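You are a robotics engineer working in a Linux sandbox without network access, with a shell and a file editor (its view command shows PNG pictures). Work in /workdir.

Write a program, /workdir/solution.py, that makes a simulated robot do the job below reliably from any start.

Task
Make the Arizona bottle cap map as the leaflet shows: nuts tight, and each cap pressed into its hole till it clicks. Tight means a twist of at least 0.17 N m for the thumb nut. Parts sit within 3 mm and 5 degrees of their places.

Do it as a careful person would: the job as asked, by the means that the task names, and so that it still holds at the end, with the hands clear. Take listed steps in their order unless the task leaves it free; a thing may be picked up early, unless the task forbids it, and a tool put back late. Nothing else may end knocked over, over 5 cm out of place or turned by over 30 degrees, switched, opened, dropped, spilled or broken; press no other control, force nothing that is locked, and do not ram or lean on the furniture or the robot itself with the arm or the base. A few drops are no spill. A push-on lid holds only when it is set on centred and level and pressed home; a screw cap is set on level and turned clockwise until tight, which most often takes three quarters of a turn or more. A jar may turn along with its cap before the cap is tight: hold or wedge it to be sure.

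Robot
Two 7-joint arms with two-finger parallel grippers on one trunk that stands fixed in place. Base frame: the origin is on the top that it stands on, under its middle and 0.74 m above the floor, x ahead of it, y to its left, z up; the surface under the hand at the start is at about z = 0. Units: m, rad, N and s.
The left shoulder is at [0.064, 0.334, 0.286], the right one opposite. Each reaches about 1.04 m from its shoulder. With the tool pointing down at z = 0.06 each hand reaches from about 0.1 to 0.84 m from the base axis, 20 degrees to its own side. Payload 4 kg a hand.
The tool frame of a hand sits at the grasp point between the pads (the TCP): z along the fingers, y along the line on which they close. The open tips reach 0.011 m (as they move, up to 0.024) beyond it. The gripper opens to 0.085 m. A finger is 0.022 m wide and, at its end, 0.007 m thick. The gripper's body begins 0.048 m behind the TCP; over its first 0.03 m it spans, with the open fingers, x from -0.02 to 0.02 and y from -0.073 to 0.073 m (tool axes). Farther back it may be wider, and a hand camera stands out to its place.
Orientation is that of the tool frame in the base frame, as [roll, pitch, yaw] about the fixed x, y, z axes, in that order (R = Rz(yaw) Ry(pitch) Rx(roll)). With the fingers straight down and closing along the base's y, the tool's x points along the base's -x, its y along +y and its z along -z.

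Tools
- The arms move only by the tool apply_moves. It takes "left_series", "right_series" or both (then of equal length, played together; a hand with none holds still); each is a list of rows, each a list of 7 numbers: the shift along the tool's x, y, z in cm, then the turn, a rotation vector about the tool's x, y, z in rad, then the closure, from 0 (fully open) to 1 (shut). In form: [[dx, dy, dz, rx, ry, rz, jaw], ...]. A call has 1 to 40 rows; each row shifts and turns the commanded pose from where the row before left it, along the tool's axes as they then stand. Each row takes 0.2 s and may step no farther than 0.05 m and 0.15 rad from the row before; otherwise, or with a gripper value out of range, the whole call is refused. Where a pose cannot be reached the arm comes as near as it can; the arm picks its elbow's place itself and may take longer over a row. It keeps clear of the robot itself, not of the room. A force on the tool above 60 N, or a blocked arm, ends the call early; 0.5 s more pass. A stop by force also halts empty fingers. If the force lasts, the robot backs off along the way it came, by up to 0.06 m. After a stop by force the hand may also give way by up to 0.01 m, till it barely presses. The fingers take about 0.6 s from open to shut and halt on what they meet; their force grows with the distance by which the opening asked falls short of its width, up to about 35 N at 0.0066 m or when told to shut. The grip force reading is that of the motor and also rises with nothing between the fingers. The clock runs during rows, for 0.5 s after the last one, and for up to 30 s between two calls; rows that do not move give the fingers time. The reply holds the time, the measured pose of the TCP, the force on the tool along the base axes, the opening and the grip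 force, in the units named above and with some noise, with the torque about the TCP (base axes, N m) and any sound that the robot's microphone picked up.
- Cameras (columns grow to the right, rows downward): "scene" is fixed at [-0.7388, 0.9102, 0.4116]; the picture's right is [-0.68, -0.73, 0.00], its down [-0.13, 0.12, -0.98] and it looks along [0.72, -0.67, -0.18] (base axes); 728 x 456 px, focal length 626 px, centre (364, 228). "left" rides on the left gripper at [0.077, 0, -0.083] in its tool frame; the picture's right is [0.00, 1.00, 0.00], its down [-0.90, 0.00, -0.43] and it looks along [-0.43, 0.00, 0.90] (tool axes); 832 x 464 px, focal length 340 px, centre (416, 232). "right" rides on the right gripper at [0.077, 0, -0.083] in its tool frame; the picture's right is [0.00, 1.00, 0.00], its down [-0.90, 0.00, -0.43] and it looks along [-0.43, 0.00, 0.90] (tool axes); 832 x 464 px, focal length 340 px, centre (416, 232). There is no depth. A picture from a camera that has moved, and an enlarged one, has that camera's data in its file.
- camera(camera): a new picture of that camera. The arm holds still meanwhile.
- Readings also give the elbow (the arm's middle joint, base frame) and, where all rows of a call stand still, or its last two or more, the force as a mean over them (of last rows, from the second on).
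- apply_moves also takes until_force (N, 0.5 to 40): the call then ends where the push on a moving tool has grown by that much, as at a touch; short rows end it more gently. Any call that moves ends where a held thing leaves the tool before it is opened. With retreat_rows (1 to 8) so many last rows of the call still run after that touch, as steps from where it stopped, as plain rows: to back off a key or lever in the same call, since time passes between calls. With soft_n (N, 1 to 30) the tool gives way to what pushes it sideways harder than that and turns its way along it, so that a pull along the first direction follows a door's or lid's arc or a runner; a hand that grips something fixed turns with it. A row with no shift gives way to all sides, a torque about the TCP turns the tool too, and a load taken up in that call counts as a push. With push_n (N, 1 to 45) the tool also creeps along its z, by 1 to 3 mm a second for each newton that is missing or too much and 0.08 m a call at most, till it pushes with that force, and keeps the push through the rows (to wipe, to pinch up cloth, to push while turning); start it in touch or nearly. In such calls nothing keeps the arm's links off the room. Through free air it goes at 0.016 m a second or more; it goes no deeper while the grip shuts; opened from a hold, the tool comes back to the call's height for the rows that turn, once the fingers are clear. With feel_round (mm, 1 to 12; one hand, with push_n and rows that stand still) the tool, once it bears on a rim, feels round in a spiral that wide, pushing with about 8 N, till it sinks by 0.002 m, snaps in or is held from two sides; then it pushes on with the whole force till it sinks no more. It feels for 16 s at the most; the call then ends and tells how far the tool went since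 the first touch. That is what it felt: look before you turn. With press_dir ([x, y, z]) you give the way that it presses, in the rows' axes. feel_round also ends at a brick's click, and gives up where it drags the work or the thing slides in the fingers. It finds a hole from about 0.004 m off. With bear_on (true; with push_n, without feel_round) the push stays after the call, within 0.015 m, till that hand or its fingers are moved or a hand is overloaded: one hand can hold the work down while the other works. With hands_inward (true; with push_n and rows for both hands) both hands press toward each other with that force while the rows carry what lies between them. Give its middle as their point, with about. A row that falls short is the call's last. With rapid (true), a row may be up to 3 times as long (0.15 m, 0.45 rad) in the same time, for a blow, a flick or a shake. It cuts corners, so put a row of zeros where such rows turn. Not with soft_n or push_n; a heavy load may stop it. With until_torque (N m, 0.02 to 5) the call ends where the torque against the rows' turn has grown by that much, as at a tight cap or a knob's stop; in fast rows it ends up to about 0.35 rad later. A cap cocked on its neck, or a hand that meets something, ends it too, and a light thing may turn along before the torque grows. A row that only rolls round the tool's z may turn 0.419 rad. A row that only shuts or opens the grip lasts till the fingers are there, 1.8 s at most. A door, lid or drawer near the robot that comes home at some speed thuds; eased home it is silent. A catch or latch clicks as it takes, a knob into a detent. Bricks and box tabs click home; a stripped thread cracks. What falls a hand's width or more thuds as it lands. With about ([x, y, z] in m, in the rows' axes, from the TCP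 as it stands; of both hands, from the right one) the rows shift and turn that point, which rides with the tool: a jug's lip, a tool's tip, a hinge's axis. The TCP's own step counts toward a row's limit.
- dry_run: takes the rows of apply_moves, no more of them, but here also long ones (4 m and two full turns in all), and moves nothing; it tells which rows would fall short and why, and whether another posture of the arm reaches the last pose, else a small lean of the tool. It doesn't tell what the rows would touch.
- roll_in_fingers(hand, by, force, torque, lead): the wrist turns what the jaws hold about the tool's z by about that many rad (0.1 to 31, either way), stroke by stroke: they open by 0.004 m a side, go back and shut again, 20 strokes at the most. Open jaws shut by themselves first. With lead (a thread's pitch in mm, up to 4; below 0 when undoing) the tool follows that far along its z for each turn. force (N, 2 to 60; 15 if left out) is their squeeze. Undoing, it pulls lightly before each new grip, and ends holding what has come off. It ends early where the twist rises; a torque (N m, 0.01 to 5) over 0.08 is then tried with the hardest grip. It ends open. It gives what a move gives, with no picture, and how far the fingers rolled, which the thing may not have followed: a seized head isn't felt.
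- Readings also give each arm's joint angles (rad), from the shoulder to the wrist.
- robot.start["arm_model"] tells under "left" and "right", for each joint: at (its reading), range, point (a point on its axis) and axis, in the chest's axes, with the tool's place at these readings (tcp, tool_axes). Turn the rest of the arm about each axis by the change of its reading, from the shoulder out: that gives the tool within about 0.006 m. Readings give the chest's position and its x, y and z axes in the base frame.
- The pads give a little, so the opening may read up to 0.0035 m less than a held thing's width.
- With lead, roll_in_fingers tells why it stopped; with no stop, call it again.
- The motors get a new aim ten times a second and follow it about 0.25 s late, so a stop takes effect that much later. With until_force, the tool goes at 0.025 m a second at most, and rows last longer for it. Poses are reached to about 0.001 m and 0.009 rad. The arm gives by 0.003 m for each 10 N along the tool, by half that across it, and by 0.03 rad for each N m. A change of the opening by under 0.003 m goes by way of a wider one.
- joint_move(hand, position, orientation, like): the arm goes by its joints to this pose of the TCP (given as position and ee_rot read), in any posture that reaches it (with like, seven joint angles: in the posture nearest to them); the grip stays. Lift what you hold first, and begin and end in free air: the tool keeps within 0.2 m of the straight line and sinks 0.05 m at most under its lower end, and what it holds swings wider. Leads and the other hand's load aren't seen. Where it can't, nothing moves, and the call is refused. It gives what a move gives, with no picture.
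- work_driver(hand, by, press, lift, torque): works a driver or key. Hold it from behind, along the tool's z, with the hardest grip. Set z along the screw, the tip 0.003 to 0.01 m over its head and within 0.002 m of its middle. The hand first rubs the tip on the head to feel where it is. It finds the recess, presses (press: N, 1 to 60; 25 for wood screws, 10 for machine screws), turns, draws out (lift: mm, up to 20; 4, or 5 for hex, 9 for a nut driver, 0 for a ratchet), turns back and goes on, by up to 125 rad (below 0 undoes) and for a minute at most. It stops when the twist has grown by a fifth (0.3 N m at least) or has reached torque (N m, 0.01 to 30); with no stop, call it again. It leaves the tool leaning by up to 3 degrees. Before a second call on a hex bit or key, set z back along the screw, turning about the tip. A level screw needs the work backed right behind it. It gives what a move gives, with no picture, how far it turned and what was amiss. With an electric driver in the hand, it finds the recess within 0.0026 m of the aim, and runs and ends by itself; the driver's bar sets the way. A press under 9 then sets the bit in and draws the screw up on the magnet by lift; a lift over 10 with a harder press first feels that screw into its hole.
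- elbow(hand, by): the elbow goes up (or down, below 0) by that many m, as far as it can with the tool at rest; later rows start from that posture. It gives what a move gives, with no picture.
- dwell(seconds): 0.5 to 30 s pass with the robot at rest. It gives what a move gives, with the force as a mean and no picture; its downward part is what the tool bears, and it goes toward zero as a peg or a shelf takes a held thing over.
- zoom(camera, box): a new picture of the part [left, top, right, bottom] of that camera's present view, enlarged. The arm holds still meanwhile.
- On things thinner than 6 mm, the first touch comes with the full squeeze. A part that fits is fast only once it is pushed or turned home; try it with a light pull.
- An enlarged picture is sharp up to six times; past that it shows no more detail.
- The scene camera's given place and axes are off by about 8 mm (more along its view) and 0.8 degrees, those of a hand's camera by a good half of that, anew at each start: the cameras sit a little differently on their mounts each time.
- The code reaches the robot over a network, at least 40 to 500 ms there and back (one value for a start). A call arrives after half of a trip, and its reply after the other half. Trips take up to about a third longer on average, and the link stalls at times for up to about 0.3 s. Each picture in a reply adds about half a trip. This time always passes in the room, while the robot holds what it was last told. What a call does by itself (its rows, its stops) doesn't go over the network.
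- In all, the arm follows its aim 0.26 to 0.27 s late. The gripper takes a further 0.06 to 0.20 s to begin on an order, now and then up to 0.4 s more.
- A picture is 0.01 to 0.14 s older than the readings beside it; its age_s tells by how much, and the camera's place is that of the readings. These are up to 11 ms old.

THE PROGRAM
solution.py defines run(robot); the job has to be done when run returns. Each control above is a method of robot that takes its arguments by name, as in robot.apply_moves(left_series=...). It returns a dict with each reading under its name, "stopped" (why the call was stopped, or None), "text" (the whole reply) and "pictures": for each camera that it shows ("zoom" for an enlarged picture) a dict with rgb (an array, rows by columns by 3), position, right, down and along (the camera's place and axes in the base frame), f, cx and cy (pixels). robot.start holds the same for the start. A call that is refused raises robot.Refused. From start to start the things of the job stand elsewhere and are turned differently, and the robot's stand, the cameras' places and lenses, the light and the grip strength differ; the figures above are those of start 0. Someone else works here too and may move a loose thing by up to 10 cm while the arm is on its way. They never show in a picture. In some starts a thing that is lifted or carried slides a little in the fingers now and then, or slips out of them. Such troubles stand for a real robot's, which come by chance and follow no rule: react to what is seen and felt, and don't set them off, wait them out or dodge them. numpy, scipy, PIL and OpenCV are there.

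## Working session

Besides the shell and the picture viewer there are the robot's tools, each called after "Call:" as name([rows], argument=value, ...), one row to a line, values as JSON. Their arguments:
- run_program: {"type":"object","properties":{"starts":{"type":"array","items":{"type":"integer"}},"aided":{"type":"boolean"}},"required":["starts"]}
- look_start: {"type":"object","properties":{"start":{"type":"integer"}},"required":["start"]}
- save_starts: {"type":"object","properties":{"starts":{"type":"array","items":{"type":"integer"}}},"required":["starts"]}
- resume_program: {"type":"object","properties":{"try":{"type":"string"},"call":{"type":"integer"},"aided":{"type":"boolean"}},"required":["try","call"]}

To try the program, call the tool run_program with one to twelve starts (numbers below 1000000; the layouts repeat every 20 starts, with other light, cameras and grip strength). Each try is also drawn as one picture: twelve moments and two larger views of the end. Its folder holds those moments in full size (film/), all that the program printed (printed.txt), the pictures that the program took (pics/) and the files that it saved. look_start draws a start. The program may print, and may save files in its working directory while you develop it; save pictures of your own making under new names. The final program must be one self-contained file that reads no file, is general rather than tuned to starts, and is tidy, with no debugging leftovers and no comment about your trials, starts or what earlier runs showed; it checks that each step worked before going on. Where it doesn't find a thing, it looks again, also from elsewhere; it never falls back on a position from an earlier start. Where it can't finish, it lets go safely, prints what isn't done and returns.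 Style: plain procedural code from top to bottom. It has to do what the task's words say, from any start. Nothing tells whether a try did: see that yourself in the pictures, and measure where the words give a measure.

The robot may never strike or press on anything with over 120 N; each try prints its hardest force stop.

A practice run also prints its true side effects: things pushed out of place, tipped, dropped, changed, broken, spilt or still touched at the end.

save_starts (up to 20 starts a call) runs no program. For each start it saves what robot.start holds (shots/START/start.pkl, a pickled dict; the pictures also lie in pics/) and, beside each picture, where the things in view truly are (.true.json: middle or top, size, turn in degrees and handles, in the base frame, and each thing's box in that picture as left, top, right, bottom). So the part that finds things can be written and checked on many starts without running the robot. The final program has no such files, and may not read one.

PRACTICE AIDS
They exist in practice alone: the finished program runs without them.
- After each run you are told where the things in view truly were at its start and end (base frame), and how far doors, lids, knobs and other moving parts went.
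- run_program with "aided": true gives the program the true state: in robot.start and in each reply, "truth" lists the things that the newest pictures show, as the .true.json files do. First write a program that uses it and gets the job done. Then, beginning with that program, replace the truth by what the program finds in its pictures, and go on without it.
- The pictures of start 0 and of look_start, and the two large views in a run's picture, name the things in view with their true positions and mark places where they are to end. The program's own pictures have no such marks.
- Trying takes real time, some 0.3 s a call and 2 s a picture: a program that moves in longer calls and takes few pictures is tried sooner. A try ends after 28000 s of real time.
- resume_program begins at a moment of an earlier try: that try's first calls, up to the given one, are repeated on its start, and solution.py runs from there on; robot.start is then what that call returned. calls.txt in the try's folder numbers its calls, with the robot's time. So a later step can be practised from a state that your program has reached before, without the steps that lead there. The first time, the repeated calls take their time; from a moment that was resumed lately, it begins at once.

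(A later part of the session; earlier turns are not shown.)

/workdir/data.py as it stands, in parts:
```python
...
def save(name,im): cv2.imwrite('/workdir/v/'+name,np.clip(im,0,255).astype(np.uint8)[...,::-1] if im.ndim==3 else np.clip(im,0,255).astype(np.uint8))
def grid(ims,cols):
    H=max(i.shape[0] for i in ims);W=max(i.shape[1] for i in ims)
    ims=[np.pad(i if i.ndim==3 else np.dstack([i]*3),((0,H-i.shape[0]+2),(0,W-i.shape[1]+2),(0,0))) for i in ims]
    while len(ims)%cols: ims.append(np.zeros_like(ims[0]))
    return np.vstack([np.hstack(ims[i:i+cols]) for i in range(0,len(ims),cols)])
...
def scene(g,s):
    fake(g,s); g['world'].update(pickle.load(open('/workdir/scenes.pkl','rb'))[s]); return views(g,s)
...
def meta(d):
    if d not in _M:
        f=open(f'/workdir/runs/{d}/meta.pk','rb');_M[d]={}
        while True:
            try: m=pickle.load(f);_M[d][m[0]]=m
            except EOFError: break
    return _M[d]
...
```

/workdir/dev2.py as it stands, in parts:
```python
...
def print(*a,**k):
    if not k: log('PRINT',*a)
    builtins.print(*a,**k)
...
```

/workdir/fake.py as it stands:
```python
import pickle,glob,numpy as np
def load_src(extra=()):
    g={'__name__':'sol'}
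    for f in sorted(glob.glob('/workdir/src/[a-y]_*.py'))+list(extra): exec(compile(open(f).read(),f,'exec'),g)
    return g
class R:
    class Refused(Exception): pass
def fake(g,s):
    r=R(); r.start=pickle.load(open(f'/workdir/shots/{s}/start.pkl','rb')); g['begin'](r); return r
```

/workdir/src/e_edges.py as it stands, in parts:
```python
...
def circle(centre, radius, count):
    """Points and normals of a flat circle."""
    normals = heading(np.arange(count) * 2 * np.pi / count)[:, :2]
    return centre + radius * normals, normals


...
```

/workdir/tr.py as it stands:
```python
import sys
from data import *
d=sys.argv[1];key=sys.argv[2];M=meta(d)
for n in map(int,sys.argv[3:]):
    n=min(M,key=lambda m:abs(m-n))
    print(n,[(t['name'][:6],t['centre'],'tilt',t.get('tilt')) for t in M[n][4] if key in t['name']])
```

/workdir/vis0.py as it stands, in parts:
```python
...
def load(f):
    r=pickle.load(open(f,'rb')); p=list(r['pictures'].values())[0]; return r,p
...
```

View /workdir/v/a.png

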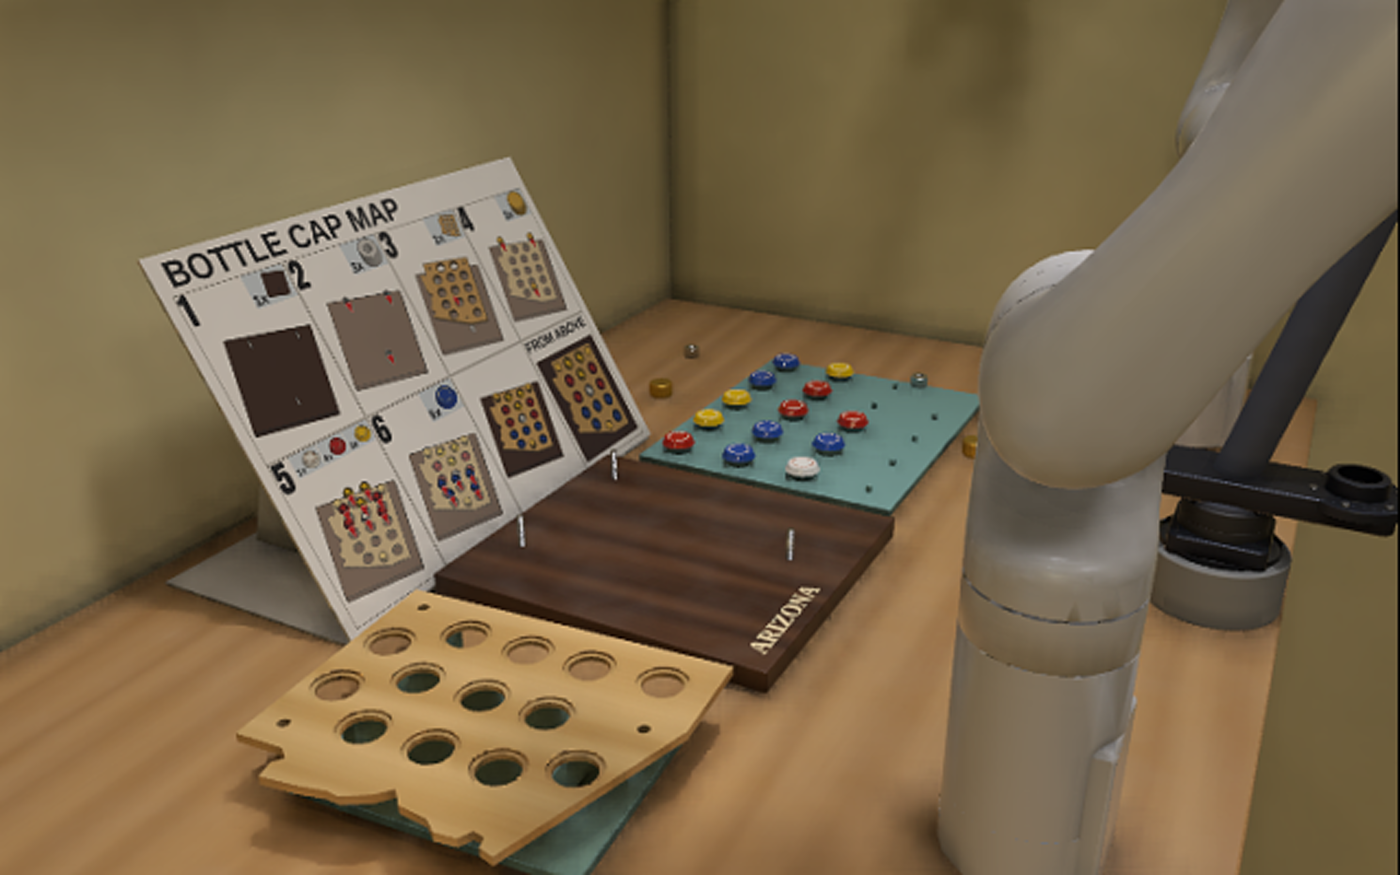

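```bash
cd /workdir && python3 - <<'E'
from data import *
g=load_src()
ims=[]
for s in (16,6,0,1):
    scene(g,s);W=g['world'];p=W['robot'].start['pictures']['scene'];v=g['mounted'](p,np.zeros(6))
    im=cv2.resize(p['rgb'][:260,300:],None,fx=2,fy=2,interpolation=cv2.INTER_CUBIC).copy()
    b,sd=W['back wall'],W['side wall']
    for dy,col in ((0,(0,255,0)),(0.04,(255,0,0))):
      for z in (.49,.54):
        for x in np.arange(b-.58,-.6,-.05):
            u=(g['project'](v,np.array([x,sd+dy,z]))-[300,0])*2; cv2.circle(im,(int(u[0]),int(u[1])),1,col,-1)
    print(s,p['position'],p['along'],p['f'])
    ims.append(im)
save('a.png',grid(ims,2))
E
```

```text
16 [-0.0279  0.8862  0.478 ] [ 0.4318 -0.8082 -0.4006] 626.4
6 [ 0.0421 -0.2926  1.0728] [ 0.2467  0.1389 -0.9591] 478.6
0 [-0.7388  0.9102  0.4116] [ 0.7223 -0.6685 -0.1772] 626.4
1 [0.0656 0.9224 0.3747] [ 0.3581 -0.8906 -0.2803] 626.4
```

View /workdir/v/a.png

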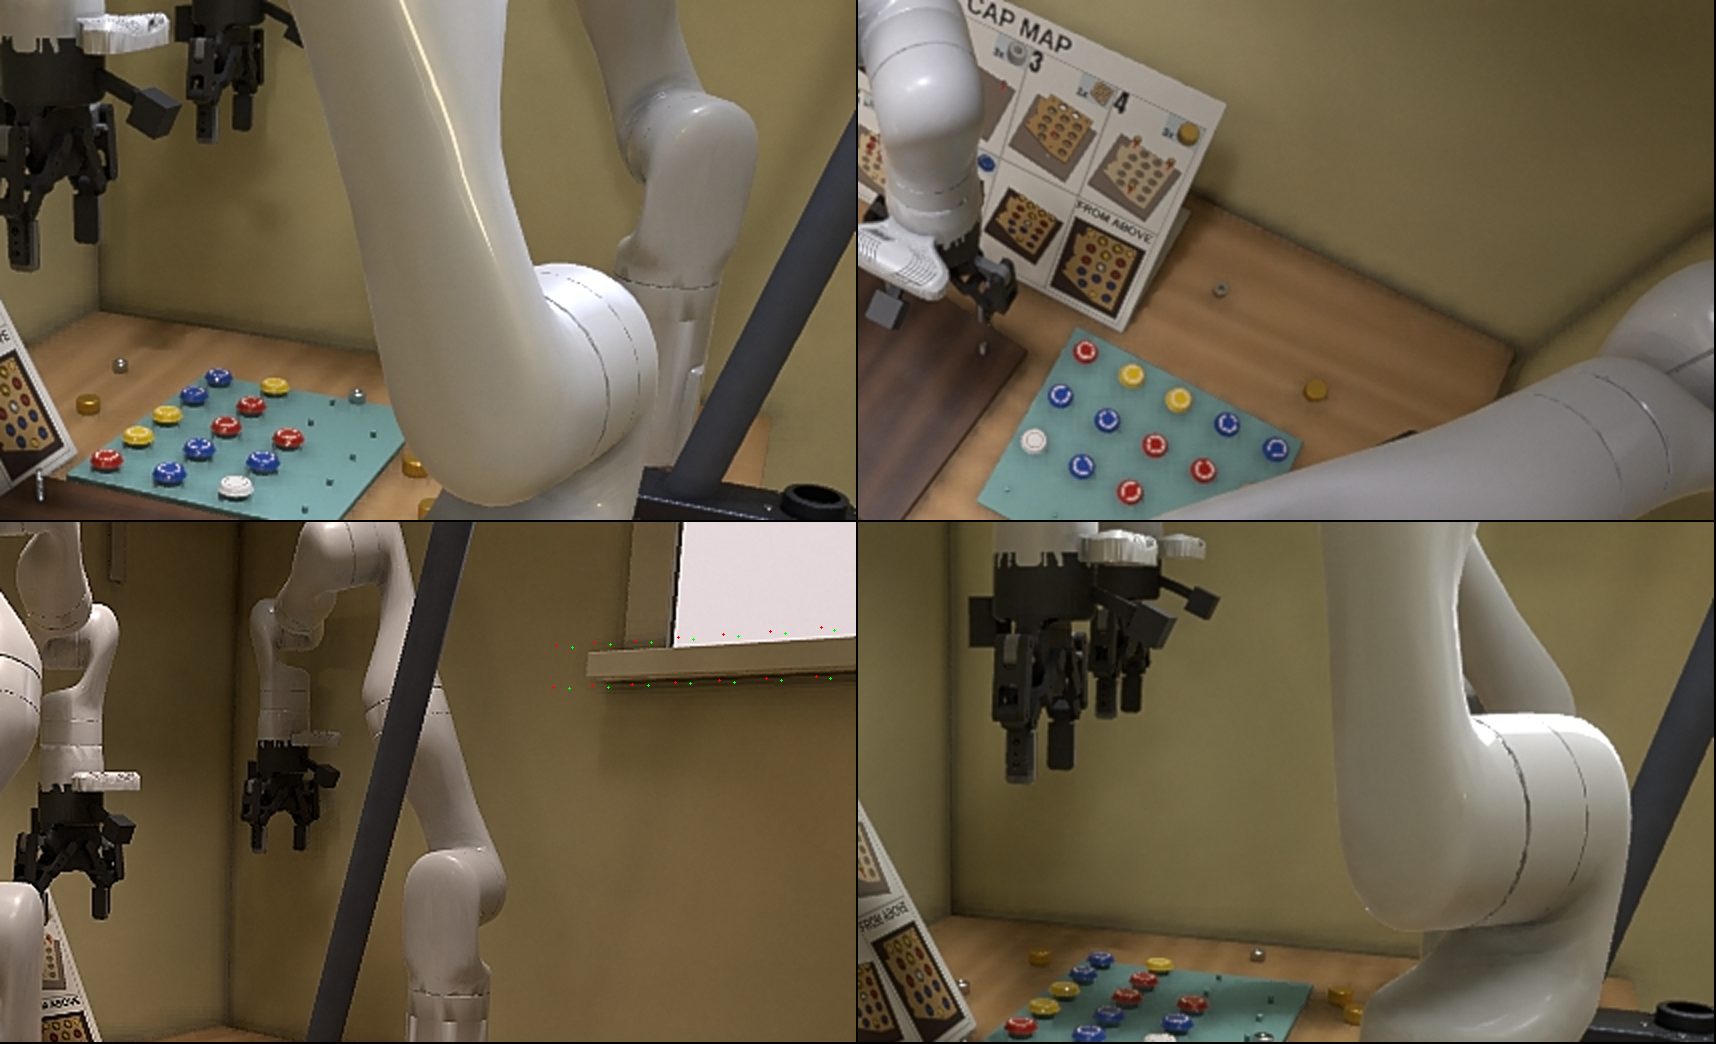

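```bash
cd /workdir && python3 - <<'E'
from data import *
g=load_src()
ims=[]
for s in range(20):
    scene(g,s);W=g['world'];p=W['robot'].start['pictures']['scene'];v=g['mounted'](p,np.zeros(6))
    b,sd=W['back wall'],W['side wall']
    u=g['project'](v,np.array([b-.63,sd+.04,.51]))
    if 0<u[0]<728 and 0<u[1]<456:
        x0,y0=int(np.clip(u[0]-60,0,728-120)),int(np.clip(u[1]-35,0,456-70))
        im=cv2.resize(p['rgb'][y0:y0+70,x0:x0+120],None,fx=5,fy=5,interpolation=cv2.INTER_CUBIC).copy()
        cv2.putText(im,'%d %d %d'%(s,x0,y0),(3,14),0,.5,(0,255,0),1)
        for dy,col in ((0,(0,255,0)),(0.04,(255,0,0)),(.08,(0,0,255))):
            u=(g['project'](v,np.array([b-.63,sd+dy,.5]))-[x0,y0])*5; cv2.circle(im,(int(u[0]),int(u[1])),2,col,-1)
        ims.append(im); print(s,p['position'],p['along'],b,sd)
save('a.png',grid(ims,3))
E
```

```text
0 [-0.7388  0.9102  0.4116] [ 0.7223 -0.6685 -0.1772] 0.644 -0.5849999999999999
2 [-0.4127  0.6767  1.0163] [ 0.5935 -0.4957 -0.6341] 0.7340000000000001 -0.5729999999999998
6 [ 0.0421 -0.2926  1.0728] [ 0.2467  0.1389 -0.9591] 0.7310000000000001 -0.6179999999999999
7 [-0.5555  0.7566  0.8547] [ 0.614  -0.5946 -0.5191] 0.686 -0.5729999999999998
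8 [-0.302   0.8115  1.1824] [ 0.4306 -0.5451 -0.7194] 0.6920000000000001 -0.5369999999999998
17 [-0.4679  0.6829  1.0199] [ 0.5731 -0.5132 -0.6389] 0.7310000000000001 -0.5729999999999998
```

View /workdir/v/a.png

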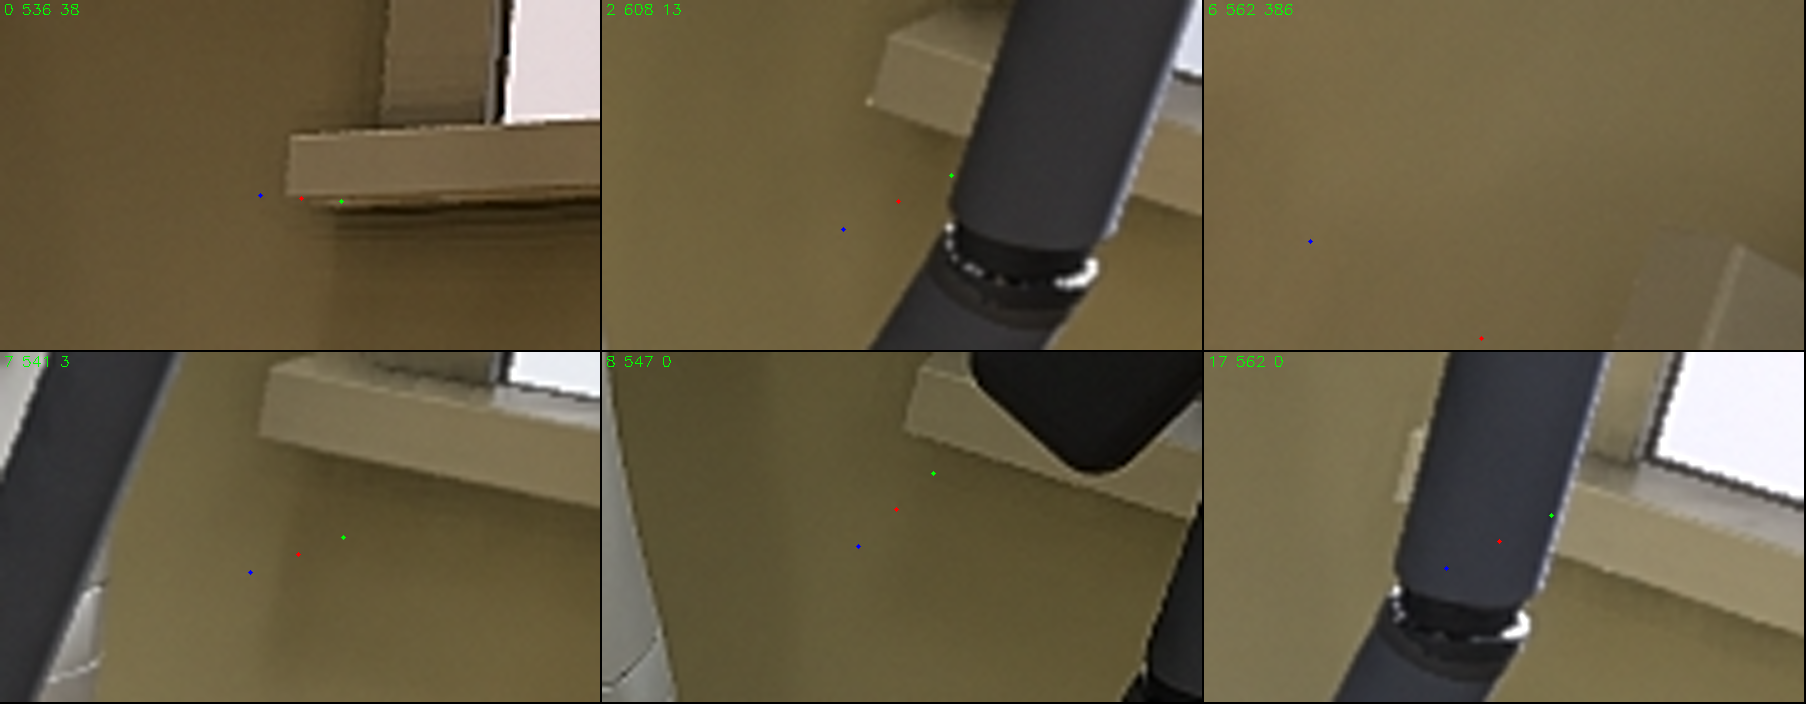

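```bash
cd /workdir && python3 - <<'E'
from data import *
from scipy.optimize import least_squares
g=load_src()
obs={0:(536+287/5,38+196/5),2:(608+(868-602)/5,13+100/5),7:(541+260/5,3+82/5),8:(547+303/5,78/5),17:(562+192/5,148/5)}
C={}
for s in obs:
    scene(g,s);W=g['world'];C[s]=(g['mounted'](W['robot'].start['pictures']['scene'],np.zeros(6)),W['back wall'],W['side wall'],W['robot'].start['chest position'])
for keys in (list(obs),[2,7,8,17]):
  f=lambda x:np.concatenate([g['project'](C[s][0],np.array([C[s][1]-x[0],C[s][2]+x[1],x[2]]))-obs[s] for s in keys])
  r=least_squares(f,[.6,.05,.5]);print(r.x,r.fun.round(0))
for s in obs:
  v,b,sd,ch=C[s]
  for dy in (.04,.075):
    r=least_squares(lambda x:g['project'](v,np.array([b-x[0],sd+dy,x[1]]))-obs[s],[.6,.5]);print(s,dy,r.x,'x',b-r.x[0],ch)
E
grep -h -o "origin is.*floor" -r start0 2>/dev/null | head -2; python3 -c "
import pickle
for s in range(20):
    st=pickle.load(open(f'/workdir/shots/{s}/start.pkl','rb'));print(s,st['text'][:100].replace('\n',' '))" | head -3
```

```text
[0.5988 0.0229 0.5197] [ -5.  -7.  -1.   4.  -0.  11. -10.   0.  14.  -8.]
[0.6457 0.1365 0.5665] [-3.  3. -3.  1. -5.  7. 10. -9.]
0 0.04 [0.6224 0.5015] x 0.021551041073554877 [0.0, -0.0, 0.2859]
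0 0.075 [0.6407 0.4994] x 0.0032633236205305005 [0.0, -0.0, 0.2859]
2 0.04 [0.606  0.5339] x 0.1280421308413736 [-0.0001, -0.0001, 0.2858]
2 0.075 [0.6216 0.5479] x 0.11239695056572852 [-0.0001, -0.0001, 0.2858]
7 0.04 [0.6031 0.5454] x 0.08286364754640119 [-0.0002, 0.0, 0.2856]
7 0.075 [0.6205 0.5538] x 0.06553833142967969 [-0.0002, 0.0, 0.2856]
8 0.04 [0.6237 0.5347] x 0.06828093622918074 [-0.0001, 0.0001, 0.2859]
8 0.075 [0.6336 0.5521] x 0.058376593265465515 [-0.0001, 0.0001, 0.2859]
17 0.04 [0.5812 0.5028] x 0.14978187303971302 [-0.0001, 0.0001, 0.2857]
17 0.075 [0.599  0.5177] x 0.1320017385250407 [-0.0001, 0.0001, 0.2857]
0 clock: 0.0 left_position: [0.3752, -0.027, 0.2527] left_ee_rot: [3.142, 0.0, 3.141] left_contact_for
1 clock: 0.0 left_position: [0.3758, 0.023, 0.2675] left_ee_rot: [-3.14, 0.002, -3.141] left_contact_f
2 clock: 0.0 left_position: [0.5414, -0.0474, 0.3378] left_ee_rot: [-3.142, 0.0, -3.141] left_contact_
```

```bash
cd /workdir && for a in "6 403 412" "11 116 126" "13 168 178" "15 666 675"; do set -- $a; echo == $1; awk -v a=$2 -v b=$3 '$1>=a&&$1<=b' runs/038_start$1/moves.txt | sed 's/ F .* w / w /; s/ j \[[^]]*\]//' | cut -c1-130; done; python3 tr.py 038_start6 nut 404 412; python3 tr.py 038_start11 spacer 117 126; python3 tr.py 038_start13 cutout 168 180; python3 tr.py 038_start15 yellow 666 676; cat dev3.py
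```

```text
== 6
403 736.0 a r 1 p [0.6303, -0.397, 0.0286] w 0.0368 g 0.0  
404 736.8 a r 1 p [0.6315, -0.3965, 0.0276] w 0.0368 g 0.1  
405 737.5 a r 1 p [0.6309, -0.3968, 0.0287] w 0.0368 g 0.0  
406 738.7 a r 1 p [0.6309, -0.3972, 0.0287] w 0.0248 g 25.4  
407 740.1 a r 4 p [0.6307, -0.3974, 0.0412] w 0.0248 g 25.3  
408 741.3 a r 3 p [0.63, -0.397, 0.0889] w 0.0248 g 25.0  
409 743.9 j r 2 p [0.5706, -0.2378, 0.1863] w 0.0000 g 20.0 stopped (right hand): the held thing left the tool; the commanded pose
410 746.5 j r 2 p [0.3594, 0.0187, 0.182] w 0.0000 g 19.9  
412 748.6 j r 2 p [0.3977, 0.0643, 0.1971] w 0.0000 g 20.7  
== 11
116 268.6 a r 2 p [0.5369, -0.1488, 0.0495] w 0.0299 g 0.0  
117 269.6 a r 1 p [0.5365, -0.1471, 0.0487] w 0.0299 g 0.1  
118 272.1 a r 8 p [0.5355, -0.1481, 0.0271] w 0.0299 g 0.2  
119 273.1 a r 1 p [0.5362, -0.1476, 0.0272] w 0.0299 g 0.1  
120 274.5 a r 1 p [0.5362, -0.1475, 0.0271] w 0.0182 g 27.1  
121 276.1 a r 4 p [0.5371, -0.1475, 0.0388] w 0.0182 g 26.9  
122 277.5 a r 3 p [0.5375, -0.1466, 0.0878] w 0.0182 g 27.6  
123 280.8 j r 2 p [0.1973, 0.1834, 0.1047] w 0.0003 g 21.7 stopped (right hand): the held thing left the tool; the commanded pose 
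124 282.4 j r 2 p [0.2879, 0.1086, 0.1812] w 0.0003 g 21.2  
126 284.6 j r 2 p [0.1842, 0.0588, 0.189] w 0.0003 g 21.3  
== 13
168 313.1 a l 1 p [0.3342, 0.3704, 0.0727] w 0.0437 g 0.0  
169 316.6 a l 14 p [0.335, 0.3714, 0.058] w 0.0437 g 0.1  
170 318.0 a l 1 p [0.3349, 0.3714, 0.0579] w 0.0393 g 0.5  
171 319.5 a l 4 p [0.3346, 0.37, 0.0548] w 0.0393 g 0.1  
172 320.6 a l 1 p [0.3349, 0.3693, 0.0552] w 0.0361 g 36.4  
173 322.9 a l 8 p [0.3327, 0.3707, 0.1161] w 0.0000 g 29.9  
174 323.8 j l 2 p [0.3327, 0.3706, 0.1157] w 0.0000 g 29.7 stopped (left hand): the held thing left the tool; the commanded pose i
175 326.8 j l 2 p [0.3753, 0.0905, 0.1804] w 0.0000 g 29.6  
== 15
666 1114.3 a r 1 p [0.4153, -0.4293, 0.0391] w 0.0427 g 0.0  
667 1115.5 a r 1 p [0.4157, -0.4294, 0.0391] w 0.0311 g 13.1  
668 1117.2 a r 5 p [0.4164, -0.4288, 0.051] w 0.0311 g 12.8  
669 1118.7 a r 3 p [0.4186, -0.4289, 0.0974] w 0.0311 g 12.6  
670 1122.1 j r 2 p [0.4692, 0.0234, 0.0933] w 0.0311 g 12.2  
672 1123.6 a r 1 p [0.4705, 0.023, 0.0747] w 0.0270 g 0.1 stopped in row 1 (right hand): the held thing left the tool; the command
673 1125.0 a r 3 p [0.471, 0.0234, 0.1245] w 0.0270 g 0.1  
674 1126.5 j r 2 p [0.4003, 0.0424, 0.1815] w 0.0270 g 0.0  
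411 [('thumb ', [0.417, -0.075, 0.045], 'tilt', 0), ('thumb ', [0.228, 0.006, 0.045], 'tilt', 0), ('thumb ', [0.64, -0.378, 0.012], 'tilt', 90)]
411 [('thumb ', [0.417, -0.075, 0.045], 'tilt', 0), ('thumb ', [0.228, 0.006, 0.045], 'tilt', 0), ('thumb ', [0.64, -0.378, 0.012], 'tilt', 90)]
115 [('spacer', [0.537, -0.147, 0.006], 'tilt', 0), ('spacer', [0.152, 0.059, 0.026], 'tilt', 0), ('spacer', [0.346, 0.146, 0.026], 'tilt', 0)]
125 [('spacer', [0.42, 0.073, 0.006], 'tilt', 180), ('spacer', [0.152, 0.059, 0.026], 'tilt', 0), ('spacer', [0.346, 0.146, 0.026], 'tilt', 0)]
165 [('plywoo', [0.325, 0.357, 0.041], 'tilt', 0)]
180 [('plywoo', [0.324, 0.355, 0.041], 'tilt', 0)]
661 [('yellow', [0.466, -0.03, 0.039], 'tilt', 0), ('yellow', [0.415, -0.429, 0.021], 'tilt', 0), ('yellow', [0.427, -0.001, 0.039], 'tilt', 0)]
676 [('yellow', [0.466, -0.03, 0.039], 'tilt', 0), ('yellow', [0.469, 0.023, 0.04], 'tilt', 0), ('yellow', [0.427, -0.001, 0.039], 'tilt', 0)]

# ======== fault injection (dev only)
DEV.update(cap=1750,p=.5,R=np.random.default_rng(0),armed=False,spare=set(),label='')
_travel,_let_go,_attempt,_survey=travel,let_go,attempt,survey
def travel(hand,goal):
    h=world['held'];R=DEV['R']
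    if h and h['hand']==hand and DEV['armed'] and h['name'] not in DEV['spare']:
        DEV['armed']=False
        if R.random()<DEV['p']:
            at,tool=pose_of(hand);to=forward(hand,goal)[2][0];to[2]=max(to[2],at[2]);f=R.uniform(.05,1.)
            n=int(np.linalg.norm(to-at)*f/.035)+1;d=100*tool.T@(to-at)*f/n;c=float(np.clip(1-world['asked opening'][hand]/FULL_OPEN,0,1))
            o=float(np.clip(1-(reading(hand,'gripper_width')+.007)/FULL_OPEN,0,1))
            log('INJECT drop',h['name'],at+(to-at)*f)
            if h['name']=='cutout': DEV['spare'].add('cutout')
            call('apply_moves',**{hand+'_series':[[*d,0,0,0,o if i>=n-2 else c] for i in range(n)]+[[0]*6+[o]]*2+[[0]*6+[c]]*3})
    return _travel(hand,goal)
def let_go(hand,opening,height=HOVER):
    R=DEV['R']
    if opening==CAP_RELEASE and world['held'] and R.random()<.25:
        d=R.uniform(.003,.016)*heading(R.uniform(0,6.28));log('INJECT offset',d);lift(hand,.003);slide(hand,pose_of(hand)[0]+d,until_force=3)
    return _let_go(hand,opening,height)
_hold=hold
def hold(hand,name,*a):
    DEV['armed']=name=='cutout' or DEV.setdefault('drops',Counter())[DEV['label']]<2
    DEV.setdefault('drops',Counter())[DEV['label']]+=1
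    return _hold(hand,name,*a)
def survey():
    _survey()
    seed=int(abs(world['robot'].start['left_position'][0])*1e4)+SEED;DEV['R']=np.random.default_rng(seed);DEV['armed']=False;DEV['spare']=set()
    DEV['mode']=MODE(seed);log('MODE',DEV['mode'])
    if DEV['mode']=='caps':
        STEPS[:]=[s for s in STEPS if s[0]!='nut'];DEV['spare']={'spacer','cutout'}
    else: DEV['p']=.65
def attempt(label,step,*a,**k):
    DEV['label']=label
    if not a: return _attempt(label,step,*a,**k)
    try: return _attempt(label,step,*a,**dict(k,tries=5))
    except Trouble as t:
        log('GIVEUP',label,t)
        if a[0]=='cutout': raise
        STEPS.remove(a);back_off(seat_of(*a))
SEED=0
MODE=lambda s:('caps','all')[s%2]
```

```bash
cd /workdir && for s in 1 2 4 3 8 17; do grep -A14 "INJECT offset" runs/037_start$s/log.txt | grep -E "INJECT offset|seen_on_seat|touch|PRINT" | sed -E 's/^ *([0-9]+) +[0-9.]+ [. ]*/\1 /; s/  */ /g; s/\b0\./\./g; s/= //; s/seen_on_seat V[0-9]+ //' | cut -c1-110; done | head -70
```

```text
214 INJECT offset [ .007 -.0046 . ]
219 red 2 -> None 
219 PRINT red 3: the cap does not lie in its hole
222 red 2 -> None 
549 INJECT offset [ .0063 -.0094 . ]
550 PRINT red 3: the red slipped out of the right hand
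555 red 2 -> cap([.4347 .0877 .039 ] .56) 
559 red 2 -> cap([.435 .0877 .039 ] .62) 
563 touch right [.4346 .088 .0421] 18 -> .0412 
```

```bash
cd /workdir && cat > t30.py <<'E'
# stray states in injected runs: every distinct resting state of a part that is off its peg/seat, with the close pictures that show it
from data import *
import sys,re
def strays(d):
    M=meta(d);S={}
    for n in sorted(M):
        _,h,p,st,tr=M[n]
        for t in tr or []:
            nm=t['name'];k='cap' if 'bottle cap' in nm and 'map' not in nm and 'leaflet' not in nm else 'nut' if 'nut' in nm else 'spacer' if 'spacer' in nm else None
            if not k or 'centre' not in t: continue
            c=t['centre'];ti=t.get('tilt',0)
            if st['held'] or c[2]>.06: continue
            if k=='cap' and ti<4 and (abs(c[2]-.021)<.0015 or abs(c[2]-.039)<.0005): continue
            if k!='cap' and (ti<4 or ti>176 and k=='spacer'): continue
            key=(k,nm.split()[0],round(c[0]/.004),round(c[1]/.004),round(ti/12))
            S.setdefault(key,dict(d=d,kind=k,name=nm.split()[0],c=c,tilt=ti,yaw=t.get('yaw'),pics=[]))['pics'].append(n)
    return list(S.values())
if __name__=='__main__':
  for d in sorted(glob.glob('/workdir/runs/03[178]_start*')):
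    d=d.split('/')[-1]
    for s in strays(d): print(d,s['name'],s['c'],s['tilt'],s['yaw'],len(s['pics']),s['pics'][0])
E
python3 t30.py; python3 - <<'E'
from data import *
M=meta('038_start14');print([t for t in M[506][4] if 'red' in t['name']][:2])
E
```

```text
031_start0 red [0.33, 0.086, 0.04] 0 16.0 1 496
031_start0 red [0.281, 0.084, 0.04] 8 75.0 17 531
031_start0 yellow [0.372, 0.062, 0.04] 0 60.0 1 598
031_start0 yellow [0.333, 0.033, 0.04] 0 -15.0 1 638
031_start0 white [0.286, 0.031, 0.04] 0 20.0 1 672
031_start0 yellow [0.375, 0.009, 0.04] 0 45.0 1 711
031_start0 red [0.335, -0.021, 0.04] 0 76.0 1 752
031_start0 red [0.288, -0.022, 0.04] 0 19.0 1 786
031_start0 blue [0.241, 0.029, 0.04] 0 -16.0 1 902
031_start0 blue [0.244, -0.025, 0.04] 0 111.0 1 951
031_start12 thumb [0.192, -0.326, 0.012] 85 -88.0 73 5
031_start12 thumb [0.15, -0.202, 0.012] 85 -117.0 2 440
031_start12 red [0.334, 0.04, 0.04] 0 45.0 1 580
031_start12 red [0.38, 0.035, 0.04] 0 -14.0 1 613
031_start12 yellow [0.407, -0.008, 0.041] 0 13.0 6 646
031_start12 yellow [0.419, 0.004, 0.044] 20 82.0 1 675
031_start12 yellow [0.411, -0.005, 0.043] 39 23.0 4 690
031_start12 yellow [0.428, 0.013, 0.042] 3 79.0 4 690
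031_start12 yellow [0.411, -0.005, 0.042] 19 28.0 204 717
031_start12 yellow [0.419, 0.004, 0.05] 2 89.0 204 717
031_start12 yellow [0.429, 0.014, 0.043] 7 78.0 204 717
031_start12 yellow [0.415, -0.003, 0.041] 23 30.0 3 1050
031_start12 yellow [0.418, 0.006, 0.049] 3 84.0 1 1050
031_start12 yellow [0.431, 0.018, 0.042] 4 81.0 2 1050
031_start12 yellow [0.415, 0.0, 0.042] 92 -40.0 106 1068
031_start12 yellow [0.408, 0.026, 0.045] 17 59.0 193 1068
031_start12 yellow [0.42, 0.02, 0.041] 0 58.0 2 1068
031_start12 yellow [0.424, 0.019, 0.041] 0 58.0 191 1089
031_start12 yellow [0.415, 0.0, 0.043] 83 -24.0 79 1254
031_start12 yellow [0.416, 0.001, 0.043] 76 -9.0 8 1468
031_start12 yellow [0.398, 0.026, 0.043] 169 -9.0 2 1628
031_start12 yellow [0.427, 0.019, 0.042] 5 61.0 2 1628
031_start12 yellow [0.417, 0.003, 0.04] 119 -57.0 1 1649
031_start12 yellow [0.404, 0.03, 0.043] 171 -38.0 1 1649
031_start17 spacer [0.243, -0.366, 0.008] 90 92.0 33 6
031_start17 spacer [0.214, -0.324, 0.008] 90 93.0 22 129
037_start1 red [0.369, 0.16, 0.037] 113 83.0 55 219
037_start1 red [0.369, 0.159, 0.035] 115 85.0 62 333
037_start1 red [0.372, 0.159, 0.046] 37 -58.0 55 358
037_start1 red [0.372, 0.159, 0.045] 26 -54.0 4 467
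037_start1 red [0.375, 0.158, 0.023] 180 117.0 124 489
037_start1 red [0.377, 0.105, 0.04] 21 5.0 58 503
037_start1 red [0.377, 0.104, 0.04] 15 4.0 64 610
037_start17 spacer [0.243, -0.366, 0.008] 90 92.0 35 6
037_start17 thumb [0.244, 0.097, 0.032] 86 29.0 439 363
037_start17 thumb [0.243, 0.077, 0.048] 15 21.0 129 473
037_start17 thumb [0.242, 0.077, 0.048] 14 21.0 247 757
037_start2 red [0.441, -0.048, 0.041] 0 20.0 4 176
037_start2 red [0.438, -0.061, 0.034] 47 19.0 73 199
037_start2 red [0.387, 0.09, 0.04] 0 61.0 1 328
037_start2 red [0.437, -0.062, 0.033] 47 24.0 113 337
037_start2 red [0.391, -0.272, 0.013] 0 -3.0 437 353
037_start2 red [0.407, -0.003, 0.041] 0 0.0 54 450
037_start2 red [0.438, -0.063, 0.033] 43 26.0 111 553
037_start2 red [0.435, 0.088, 0.04] 0 0.0 4 553
037_start2 yellow [0.474, -0.1, 0.01] 141 -30.0 321 581
037_start2 yellow [0.446, -0.188, 0.013] 180 -74.0 269 672
037_start2 yellow [0.476, 0.06, 0.04] 0 89.0 1 768
037_start2 red [0.438, -0.063, 0.032] 41 27.0 215 775
037_start2 white [0.387, 0.038, 0.04] 0 -2.0 1 795
037_start8 thumb [0.221, -0.364, 0.013] 34 -17.0 177 6
037_start8 spacer [0.484, -0.132, 0.008] 90 -43.0 21 94
037_start8 spacer [0.446, -0.036, 0.008] 90 -85.0 127 157
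038_start10 red [0.342, 0.065, 0.04] 0 0.0 1 501
038_start10 red [0.389, 0.069, 0.04] 0 57.0 1 531
038_start10 yellow [0.428, 0.099, 0.04] 0 7.0 1 563
038_start10 white [0.337, 0.119, 0.04] 0 50.0 1 596
038_start10 yellow [0.385, 0.123, 0.04] 0 -3.0 1 631
038_start10 yellow [0.424, 0.152, 0.04] 0 62.0 1 661
038_start10 red [0.334, 0.172, 0.04] 0 91.0 1 693
038_start10 red [0.381, 0.175, 0.04] 0 1.0 1 728
038_start11 red [0.197, 0.076, 0.04] 0 33.0 1 581
038_start11 red [0.244, 0.079, 0.04] 0 33.0 1 611
038_start11 yellow [0.155, 0.101, 0.04] 0 30.0 1 637
038_start11 yellow [0.194, 0.13, 0.04] 0 77.0 1 672
038_start11 white [0.241, 0.132, 0.04] 0 46.0 1 698
038_start11 yellow [0.151, 0.154, 0.04] 0 84.0 1 723
038_start11 red [0.191, 0.183, 0.04] 0 62.0 1 755
038_start11 red [0.238, 0.186, 0.04] 0 28.0 1 782
038_start13 red [0.347, 0.036, 0.04] 0 32.0 1 497
038_start13 red [0.394, 0.036, 0.04] 0 17.0 1 536
038_start13 yellow [0.435, 0.063, 0.04] 0 34.0 1 568
038_start13 yellow [0.394, 0.089, 0.04] 0 42.0 1 597
038_start13 white [0.347, 0.089, 0.04] 0 -12.0 1 625
038_start13 yellow [0.432, 0.115, 0.04] 11 -11.0 1 660
038_start13 red [0.347, 0.143, 0.04] 0 71.0 1 709
038_start13 red [0.394, 0.143, 0.04] 0 94.0 1 744
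038_start14 red [0.377, -0.005, 0.04] 0 -32.0 1 483
038_start14 red [0.427, 0.002, 0.039] 17 -12.0 47 506
038_start14 red [0.426, 0.001, 0.039] 22 -13.0 1 529
038_start14 red [0.426, 0.002, 0.039] 16 -9.0 22 541
038_start14 yellow [0.462, 0.031, 0.04] 0 60.0 1 735
038_start14 white [0.372, 0.048, 0.04] 0 30.0 1 763
038_start14 yellow [0.419, 0.053, 0.04] 0 31.0 1 787
038_start14 yellow [0.457, 0.083, 0.04] 0 92.0 1 816
038_start14 red [0.352, 0.073, 0.041] 0 -123.0 6 846
038_start14 red [0.367, 0.101, 0.04] 0 173.0 2 885
038_start14 red [0.414, 0.106, 0.04] 0 90.0 1 912
038_start15 red [0.423, -0.054, 0.04] 0 -14.0 1 509
038_start15 red [0.376, -0.052, 0.04] 0 66.0 1 541
038_start15 yellow [0.466, -0.03, 0.04] 0 45.0 1 581
038_start15 yellow [0.426, -0.001, 0.04] 0 72.0 1 617
038_start15 white [0.38, 0.001, 0.04] 0 -6.0 1 646
038_start15 yellow [0.469, 0.023, 0.04] 0 32.0 4 675
038_start15 red [0.43, 0.053, 0.04] 0 13.0 1 716
038_start15 red [0.383, 0.055, 0.04] 0 96.0 1 765
038_start18 red [0.298, 0.062, 0.04] 0 23.0 1 435
038_start18 red [0.345, 0.07, 0.04] 3 -1.0 1 467
038_start18 yellow [0.254, 0.083, 0.04] 0 1.0 1 496
038_start18 yellow [0.291, 0.116, 0.04] 0 27.0 1 519
038_start18 white [0.34, 0.124, 0.04] 12 -2.0 55 551
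038_start18 white [0.34, 0.123, 0.039] 18 -7.0 16 573
038_start18 white [0.34, 0.122, 0.039] 20 -29.0 4 950
038_start19 red [0.327, 0.061, 0.04] 0 5.0 1 527
038_start19 red [0.374, 0.064, 0.04] 0 -8.0 1 558
038_start19 yellow [0.413, 0.093, 0.04] 0 45.0 1 604
038_start19 white [0.324, 0.114, 0.04] 0 35.0 1 637
038_start19 yellow [0.371, 0.117, 0.04] 0 14.0 1 677
038_start19 yellow [0.41, 0.146, 0.04] 0 -9.0 1 708
038_start19 red [0.32, 0.168, 0.04] 0 62.0 1 741
038_start19 red [0.368, 0.17, 0.04] 0 74.0 5 785
038_start4 red [0.273, 0.031, 0.04] 0 34.0 1 497
038_start4 red [0.226, 0.032, 0.04] 0 0.0 1 529
038_start4 yellow [0.315, 0.058, 0.04] 0 13.0 1 557
038_start4 yellow [0.273, 0.085, 0.04] 0 71.0 1 596
038_start4 white [0.227, 0.086, 0.04] 0 45.0 1 621
038_start4 yellow [0.315, 0.111, 0.04] 0 30.0 1 652
038_start4 red [0.274, 0.139, 0.04] 0 15.0 1 679
038_start4 red [0.227, 0.139, 0.04] 0 -3.0 1 718
038_start6 thumb [0.64, -0.378, 0.012] 90 174.0 32 411
038_start6 red [0.375, -0.054, 0.04] 0 -46.0 1 623
038_start6 red [0.328, -0.048, 0.04] 0 -23.0 1 669
038_start6 yellow [0.418, -0.031, 0.04] 0 46.0 1 704
038_start6 yellow [0.38, -0.001, 0.04] 0 66.0 1 728
038_start6 white [0.334, 0.005, 0.04] 0 34.0 1 760
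038_start6 yellow [0.424, 0.022, 0.04] 0 0.0 1 791
038_start6 red [0.387, 0.053, 0.04] 0 16.0 1 818
038_start6 red [0.34, 0.058, 0.04] 0 83.0 1 852
038_start6 blue [0.289, 0.01, 0.04] 0 3.0 1 943
038_start6 blue [0.253, 0.051, 0.04] 0 61.0 1 968
038_start7 red [0.329, -0.014, 0.04] 0 29.0 1 685
038_start7 red [0.376, -0.011, 0.04] 0 -19.0 1 721
038_start7 yellow [0.415, 0.018, 0.04] 0 -15.0 1 762
038_start7 white [0.326, 0.039, 0.04] 0 16.0 1 810
038_start7 yellow [0.373, 0.042, 0.04] 0 74.0 1 845
038_start7 yellow [0.412, 0.072, 0.04] 0 57.0 1 882
038_start7 red [0.322, 0.093, 0.04] 0 -29.0 1 910
038_start7 red [0.37, 0.096, 0.04] 0 43.0 1 951
038_start7 blue [0.239, 0.072, 0.04] 0 44.0 1 1086
038_start9 red [0.345, -0.016, 0.04] 0 19.0 1 442
038_start9 red [0.298, -0.016, 0.04] 0 57.0 1 467
038_start9 yellow [0.386, 0.011, 0.04] 0 1.0 1 498
038_start9 yellow [0.345, 0.037, 0.04] 0 -9.0 1 525
038_start9 white [0.298, 0.038, 0.04] 0 0.0 1 548
038_start9 yellow [0.386, 0.064, 0.04] 0 117.0 1 573
038_start9 red [0.345, 0.091, 0.04] 0 74.0 1 602
038_start9 red [0.298, 0.091, 0.04] 0 0.0 1 645
[{'name': 'red bottle cap', 'centre': [0.427, 0.002, 0.039], 'size': [0.032, 0.03, 0.006], 'yaw': -12.0, 'tilt': 17, 'foot_top_z': [0.03, 0.049]}, {'name': 'red bottle cap', 'centre': [0.377, -0.005, 0.039], 'size': [0.032, 0.03, 0.006], 'yaw': -32.0, 'tilt': 0, 'foot_top_z': [0.036, 0.042]}]
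```

```bash
cd /workdir && python3 - <<'E'
from data import *
M=meta('038_start13')
for n in (837,851,660,497):
    print(n,len(M[n][4]),[(t['name'][:8],t['centre'][:2]) for t in M[n][4]])
E
cat e13.py | head -50; cat mk.sh ed.py
```

```text
837 16 [('map plaq', [0.333, 0.103]), ('plywood ', [0.338, 0.103]), ('spacer', [0.44, 0.021]), ('spacer', [0.242, 0.082]), ('spacer', [0.439, 0.16]), ('thumb nu', [0.439, 0.16]), ('thumb nu', [0.439, 0.021]), ('thumb nu', [0.242, 0.081]), ('yellow b', [0.435, 0.063]), ('yellow b', [0.435, 0.116]), ('red bott', [0.347, 0.036]), ('yellow b', [0.394, 0.089]), ('red bott', [0.347, 0.143]), ('red bott', [0.394, 0.036]), ('white bo', [0.347, 0.089]), ('red bott', [0.394, 0.143])]
851 16 [('map plaq', [0.333, 0.103]), ('plywood ', [0.338, 0.103]), ('spacer', [0.44, 0.021]), ('spacer', [0.242, 0.082]), ('spacer', [0.439, 0.16]), ('thumb nu', [0.439, 0.16]), ('thumb nu', [0.439, 0.021]), ('thumb nu', [0.242, 0.081]), ('yellow b', [0.435, 0.063]), ('yellow b', [0.435, 0.116]), ('red bott', [0.347, 0.036]), ('yellow b', [0.394, 0.089]), ('red bott', [0.347, 0.143]), ('red bott', [0.394, 0.036]), ('white bo', [0.347, 0.089]), ('red bott', [0.394, 0.143])]
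660 16 [('map plaq', [0.333, 0.103]), ('plywood ', [0.338, 0.103]), ('spacer', [0.44, 0.021]), ('spacer', [0.242, 0.082]), ('spacer', [0.439, 0.16]), ('thumb nu', [0.439, 0.16]), ('thumb nu', [0.439, 0.021]), ('thumb nu', [0.242, 0.081]), ('yellow b', [0.435, 0.063]), ('yellow b', [0.432, 0.115]), ('red bott', [0.347, 0.036]), ('yellow b', [0.394, 0.089]), ('red bott', [0.301, -0.205]), ('red bott', [0.394, 0.036]), ('white bo', [0.347, 0.089]), ('red bott', [0.365, -0.267])]
497 16 [('map plaq', [0.333, 0.103]), ('plywood ', [0.338, 0.103]), ('spacer', [0.44, 0.021]), ('spacer', [0.242, 0.082]), ('spacer', [0.439, 0.16]), ('thumb nu', [0.439, 0.16]), ('thumb nu', [0.439, 0.021]), ('thumb nu', [0.242, 0.081]), ('yellow b', [0.429, -0.143]), ('yellow b', [0.365, -0.329]), ('red bott', [0.347, 0.036]), ('yellow b', [0.429, -0.205]), ('red bott', [0.301, -0.205]), ('red bott', [0.365, -0.205]), ('white bo', [0.301, -0.081]), ('red bott', [0.365, -0.267])]
def flat_cap():
    name='blue'; seat=np.array([*world['map'][:2],0.0232])
    for _ in range(4):
        try:
            h=fetch(name,seat); pl=plan_put(h,'cap',seat); go_above(pl)
            lower(seat,0.018,2,0.3); let_go(h,0.043,0.035); return h,seat,pl['tool']
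        except Trouble as t: print(t); world['lost at'].clear()
def see(h,c):
    for k in range(3):
        p=find_part(snap(h,c,0.08+0.04*k),'cap',c,0.025+0.02*k)
        if p['score']>.3 and p['axis'][2]>.97: return p['centre']
        set_jaws(h,0.08); lift(h,0.03)
    return c
def run(robot):
    begin(robot); y=robot.start['left_position'][1]; R=np.random.default_rng(int(abs(y)*1e4)+SEED)
    survey()
    h,c,T0=flat_cap(); c0=c.copy(); out=open('exp.txt','w'); world['loose']=[]
    for blk in range(BLOCKS):
        Ts=tool_axes(SIDES,0.2); pl=cheapest(h,c-0.024*Ts[:,:,2]+0.006*UP,Ts,0.045,0.026,R.uniform(0,.5,24),hover=0.03)
        lift(h,0.04); travel(h,pl['above']); side0=SIDES[pl['index']]
        for i in range(12):
            t=draw_trial(R); lean=np.radians(t['lean']); side=side0+R.uniform(-.15,.15); T=tool_axes(side,lean)
            c=see(h,c)
            if world['asked opening'][h]!=0.043: set_jaws(h,0.043)
            corner=np.array([c[0],c[1],0.02+t['h']/1000])-heading(side)*t['off']/1000
            tcp=corner+0.011*T[:,0]-tip_reach(0.028)*T[:,2]
            slide(h,tcp+0.010*UP,T); settle(h,tcp,T); e=pose_of(h)[0]-tcp; t['dz']=e[2]*1000
            t['tr']=tr=[]
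            note=lambda:tr.append('%.1f/%.1f/%.0f/%.0f'%(t['h']+1000*(pose_of(h)[0][2]-tcp[2]),1000*reading(h,'gripper_width'),reading(h,'grasp_force'),reading(h,'contact_force')[2]))
            technique(h,t,T,note)
            ok=lambda: reading(h,'grasp_force')>1.0 and reading(h,'gripper_width')>max(0.01,world['asked opening'][h]+0.0005) and pose_of(h)[0][2]>tcp[2]+0.008
            slide(h,tcp+0.012*UP,T,step=0.003); note()
            t['held']=int(ok()); t['kept']=0
            if t['held']:
                play(h,[[*(T.T@d),0,0,0] for d in np.array([[0,0,.01],[.02,0,0],[-.02,.0,0],[0,0,-.01]])])
                t.update(kept=int(ok()),wh=1000*reading(h,'gripper_width'),gh=reading(h,'grasp_force'))
                if t['kept']:
                    back=np.clip(c0-c,-.01,.01)*[1,1,0]; c=c+back; tcp=tcp+back; slide(h,tcp+0.008*UP,T); slide(h,tcp+0.0005*UP,T,step=0.002,until_force=2)
            set_jaws(h,0.043); slide(h,tcp+0.025*UP,T)
            print({k:round(float(v),2) if k!='tr' else ' '.join(v) for k,v in t.items()},file=out,flush=True)
#!/bin/bash
cd /workdir; cat src/[a-y]_*.py "${@:-src/z_main.py}" > solution.py; python3 -m py_compile solution.py
def sub(f,a,b,n=1):
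    p='/workdir/'+(f if f.startswith('dev') else 'src/'+f);s=open(p).read(); assert s.count(a)>=1,(f,a); assert n==0 or s.count(a)==1,('many',f,a); open(p,'w').write(s.replace(a,b))
def fn(f,name,new):
    import re
    p='/workdir/src/'+f;s=open(p).read();m=re.search(r'^def %s\(.*?(?=^def |\Z)'%name,s,re.S|re.M);assert m,name
    open(p,'w').write(s[:m.start()]+(new.strip('\n')+'\n\n\n' if new.strip() else '')+s[m.end():])
```

```bash
cd /workdir && cat > t31.py <<'E'
# cases: close pictures of odd-lying parts, with truth
from t30 import *
g=load_src();W=g['world']
def cases(dirs,per=4):
    out=[]
    for d in dirs:
        for s in strays(d):
            if s['tilt']<6: continue
            good=[]
            for n in s['pics']:
                _,h,p,st,tr=meta(d)[n]
                if p['f']<500: continue
                v=g['mounted'](p,st['mount'][h]);c=np.array(s['c']);u=g['project'](v,c);r=.018*p['f']/((c-v['at'])@v['axes'][:,2])
                if r>35 and r<u[0]<832-r and r<u[1]<464-r: good.append(n)
            good=good[::max(1,len(good)//per)][:per]
            for n in good:
                t=min((t for t in meta(d)[n][4] if t['name'].startswith(s['name'])),key=lambda t:np.linalg.norm(np.subtract(t['centre'],s['c'])))
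                out.append(dict(d=d,n=n,kind=s['kind'],name=s['name'],c=np.array(t['centre']),tilt=t['tilt']))
    return out
if __name__=='__main__':
    C=cases(['031_start12','031_start17','037_start1','037_start2','037_start8','037_start17','038_start6','038_start13','038_start14','038_start18'],3)
    pickle.dump(C,open('cases.pkl','wb'));print(len(C))
    ims=[]
    for i,c in enumerate(C):
        v=at(g,c['d'],c['n']);u=g['project'](v,c['c']);r=.024*v['f']/((c['c']-v['at'])@v['axes'][:,2])
        im=cv2.warpAffine(v['rgb'],np.array([[75/r,0,75-u[0]*75/r],[0,75/r,75-u[1]*75/r]]),(150,150),flags=cv2.INTER_AREA).astype(np.uint8).copy()
        cv2.putText(im,'%d t%d'%(i,c['tilt']),(2,12),0,.42,(0,255,0),1);ims.append(im)
    save('a.png',grid(ims,11))
E
python3 t31.py
```

```text
113
```

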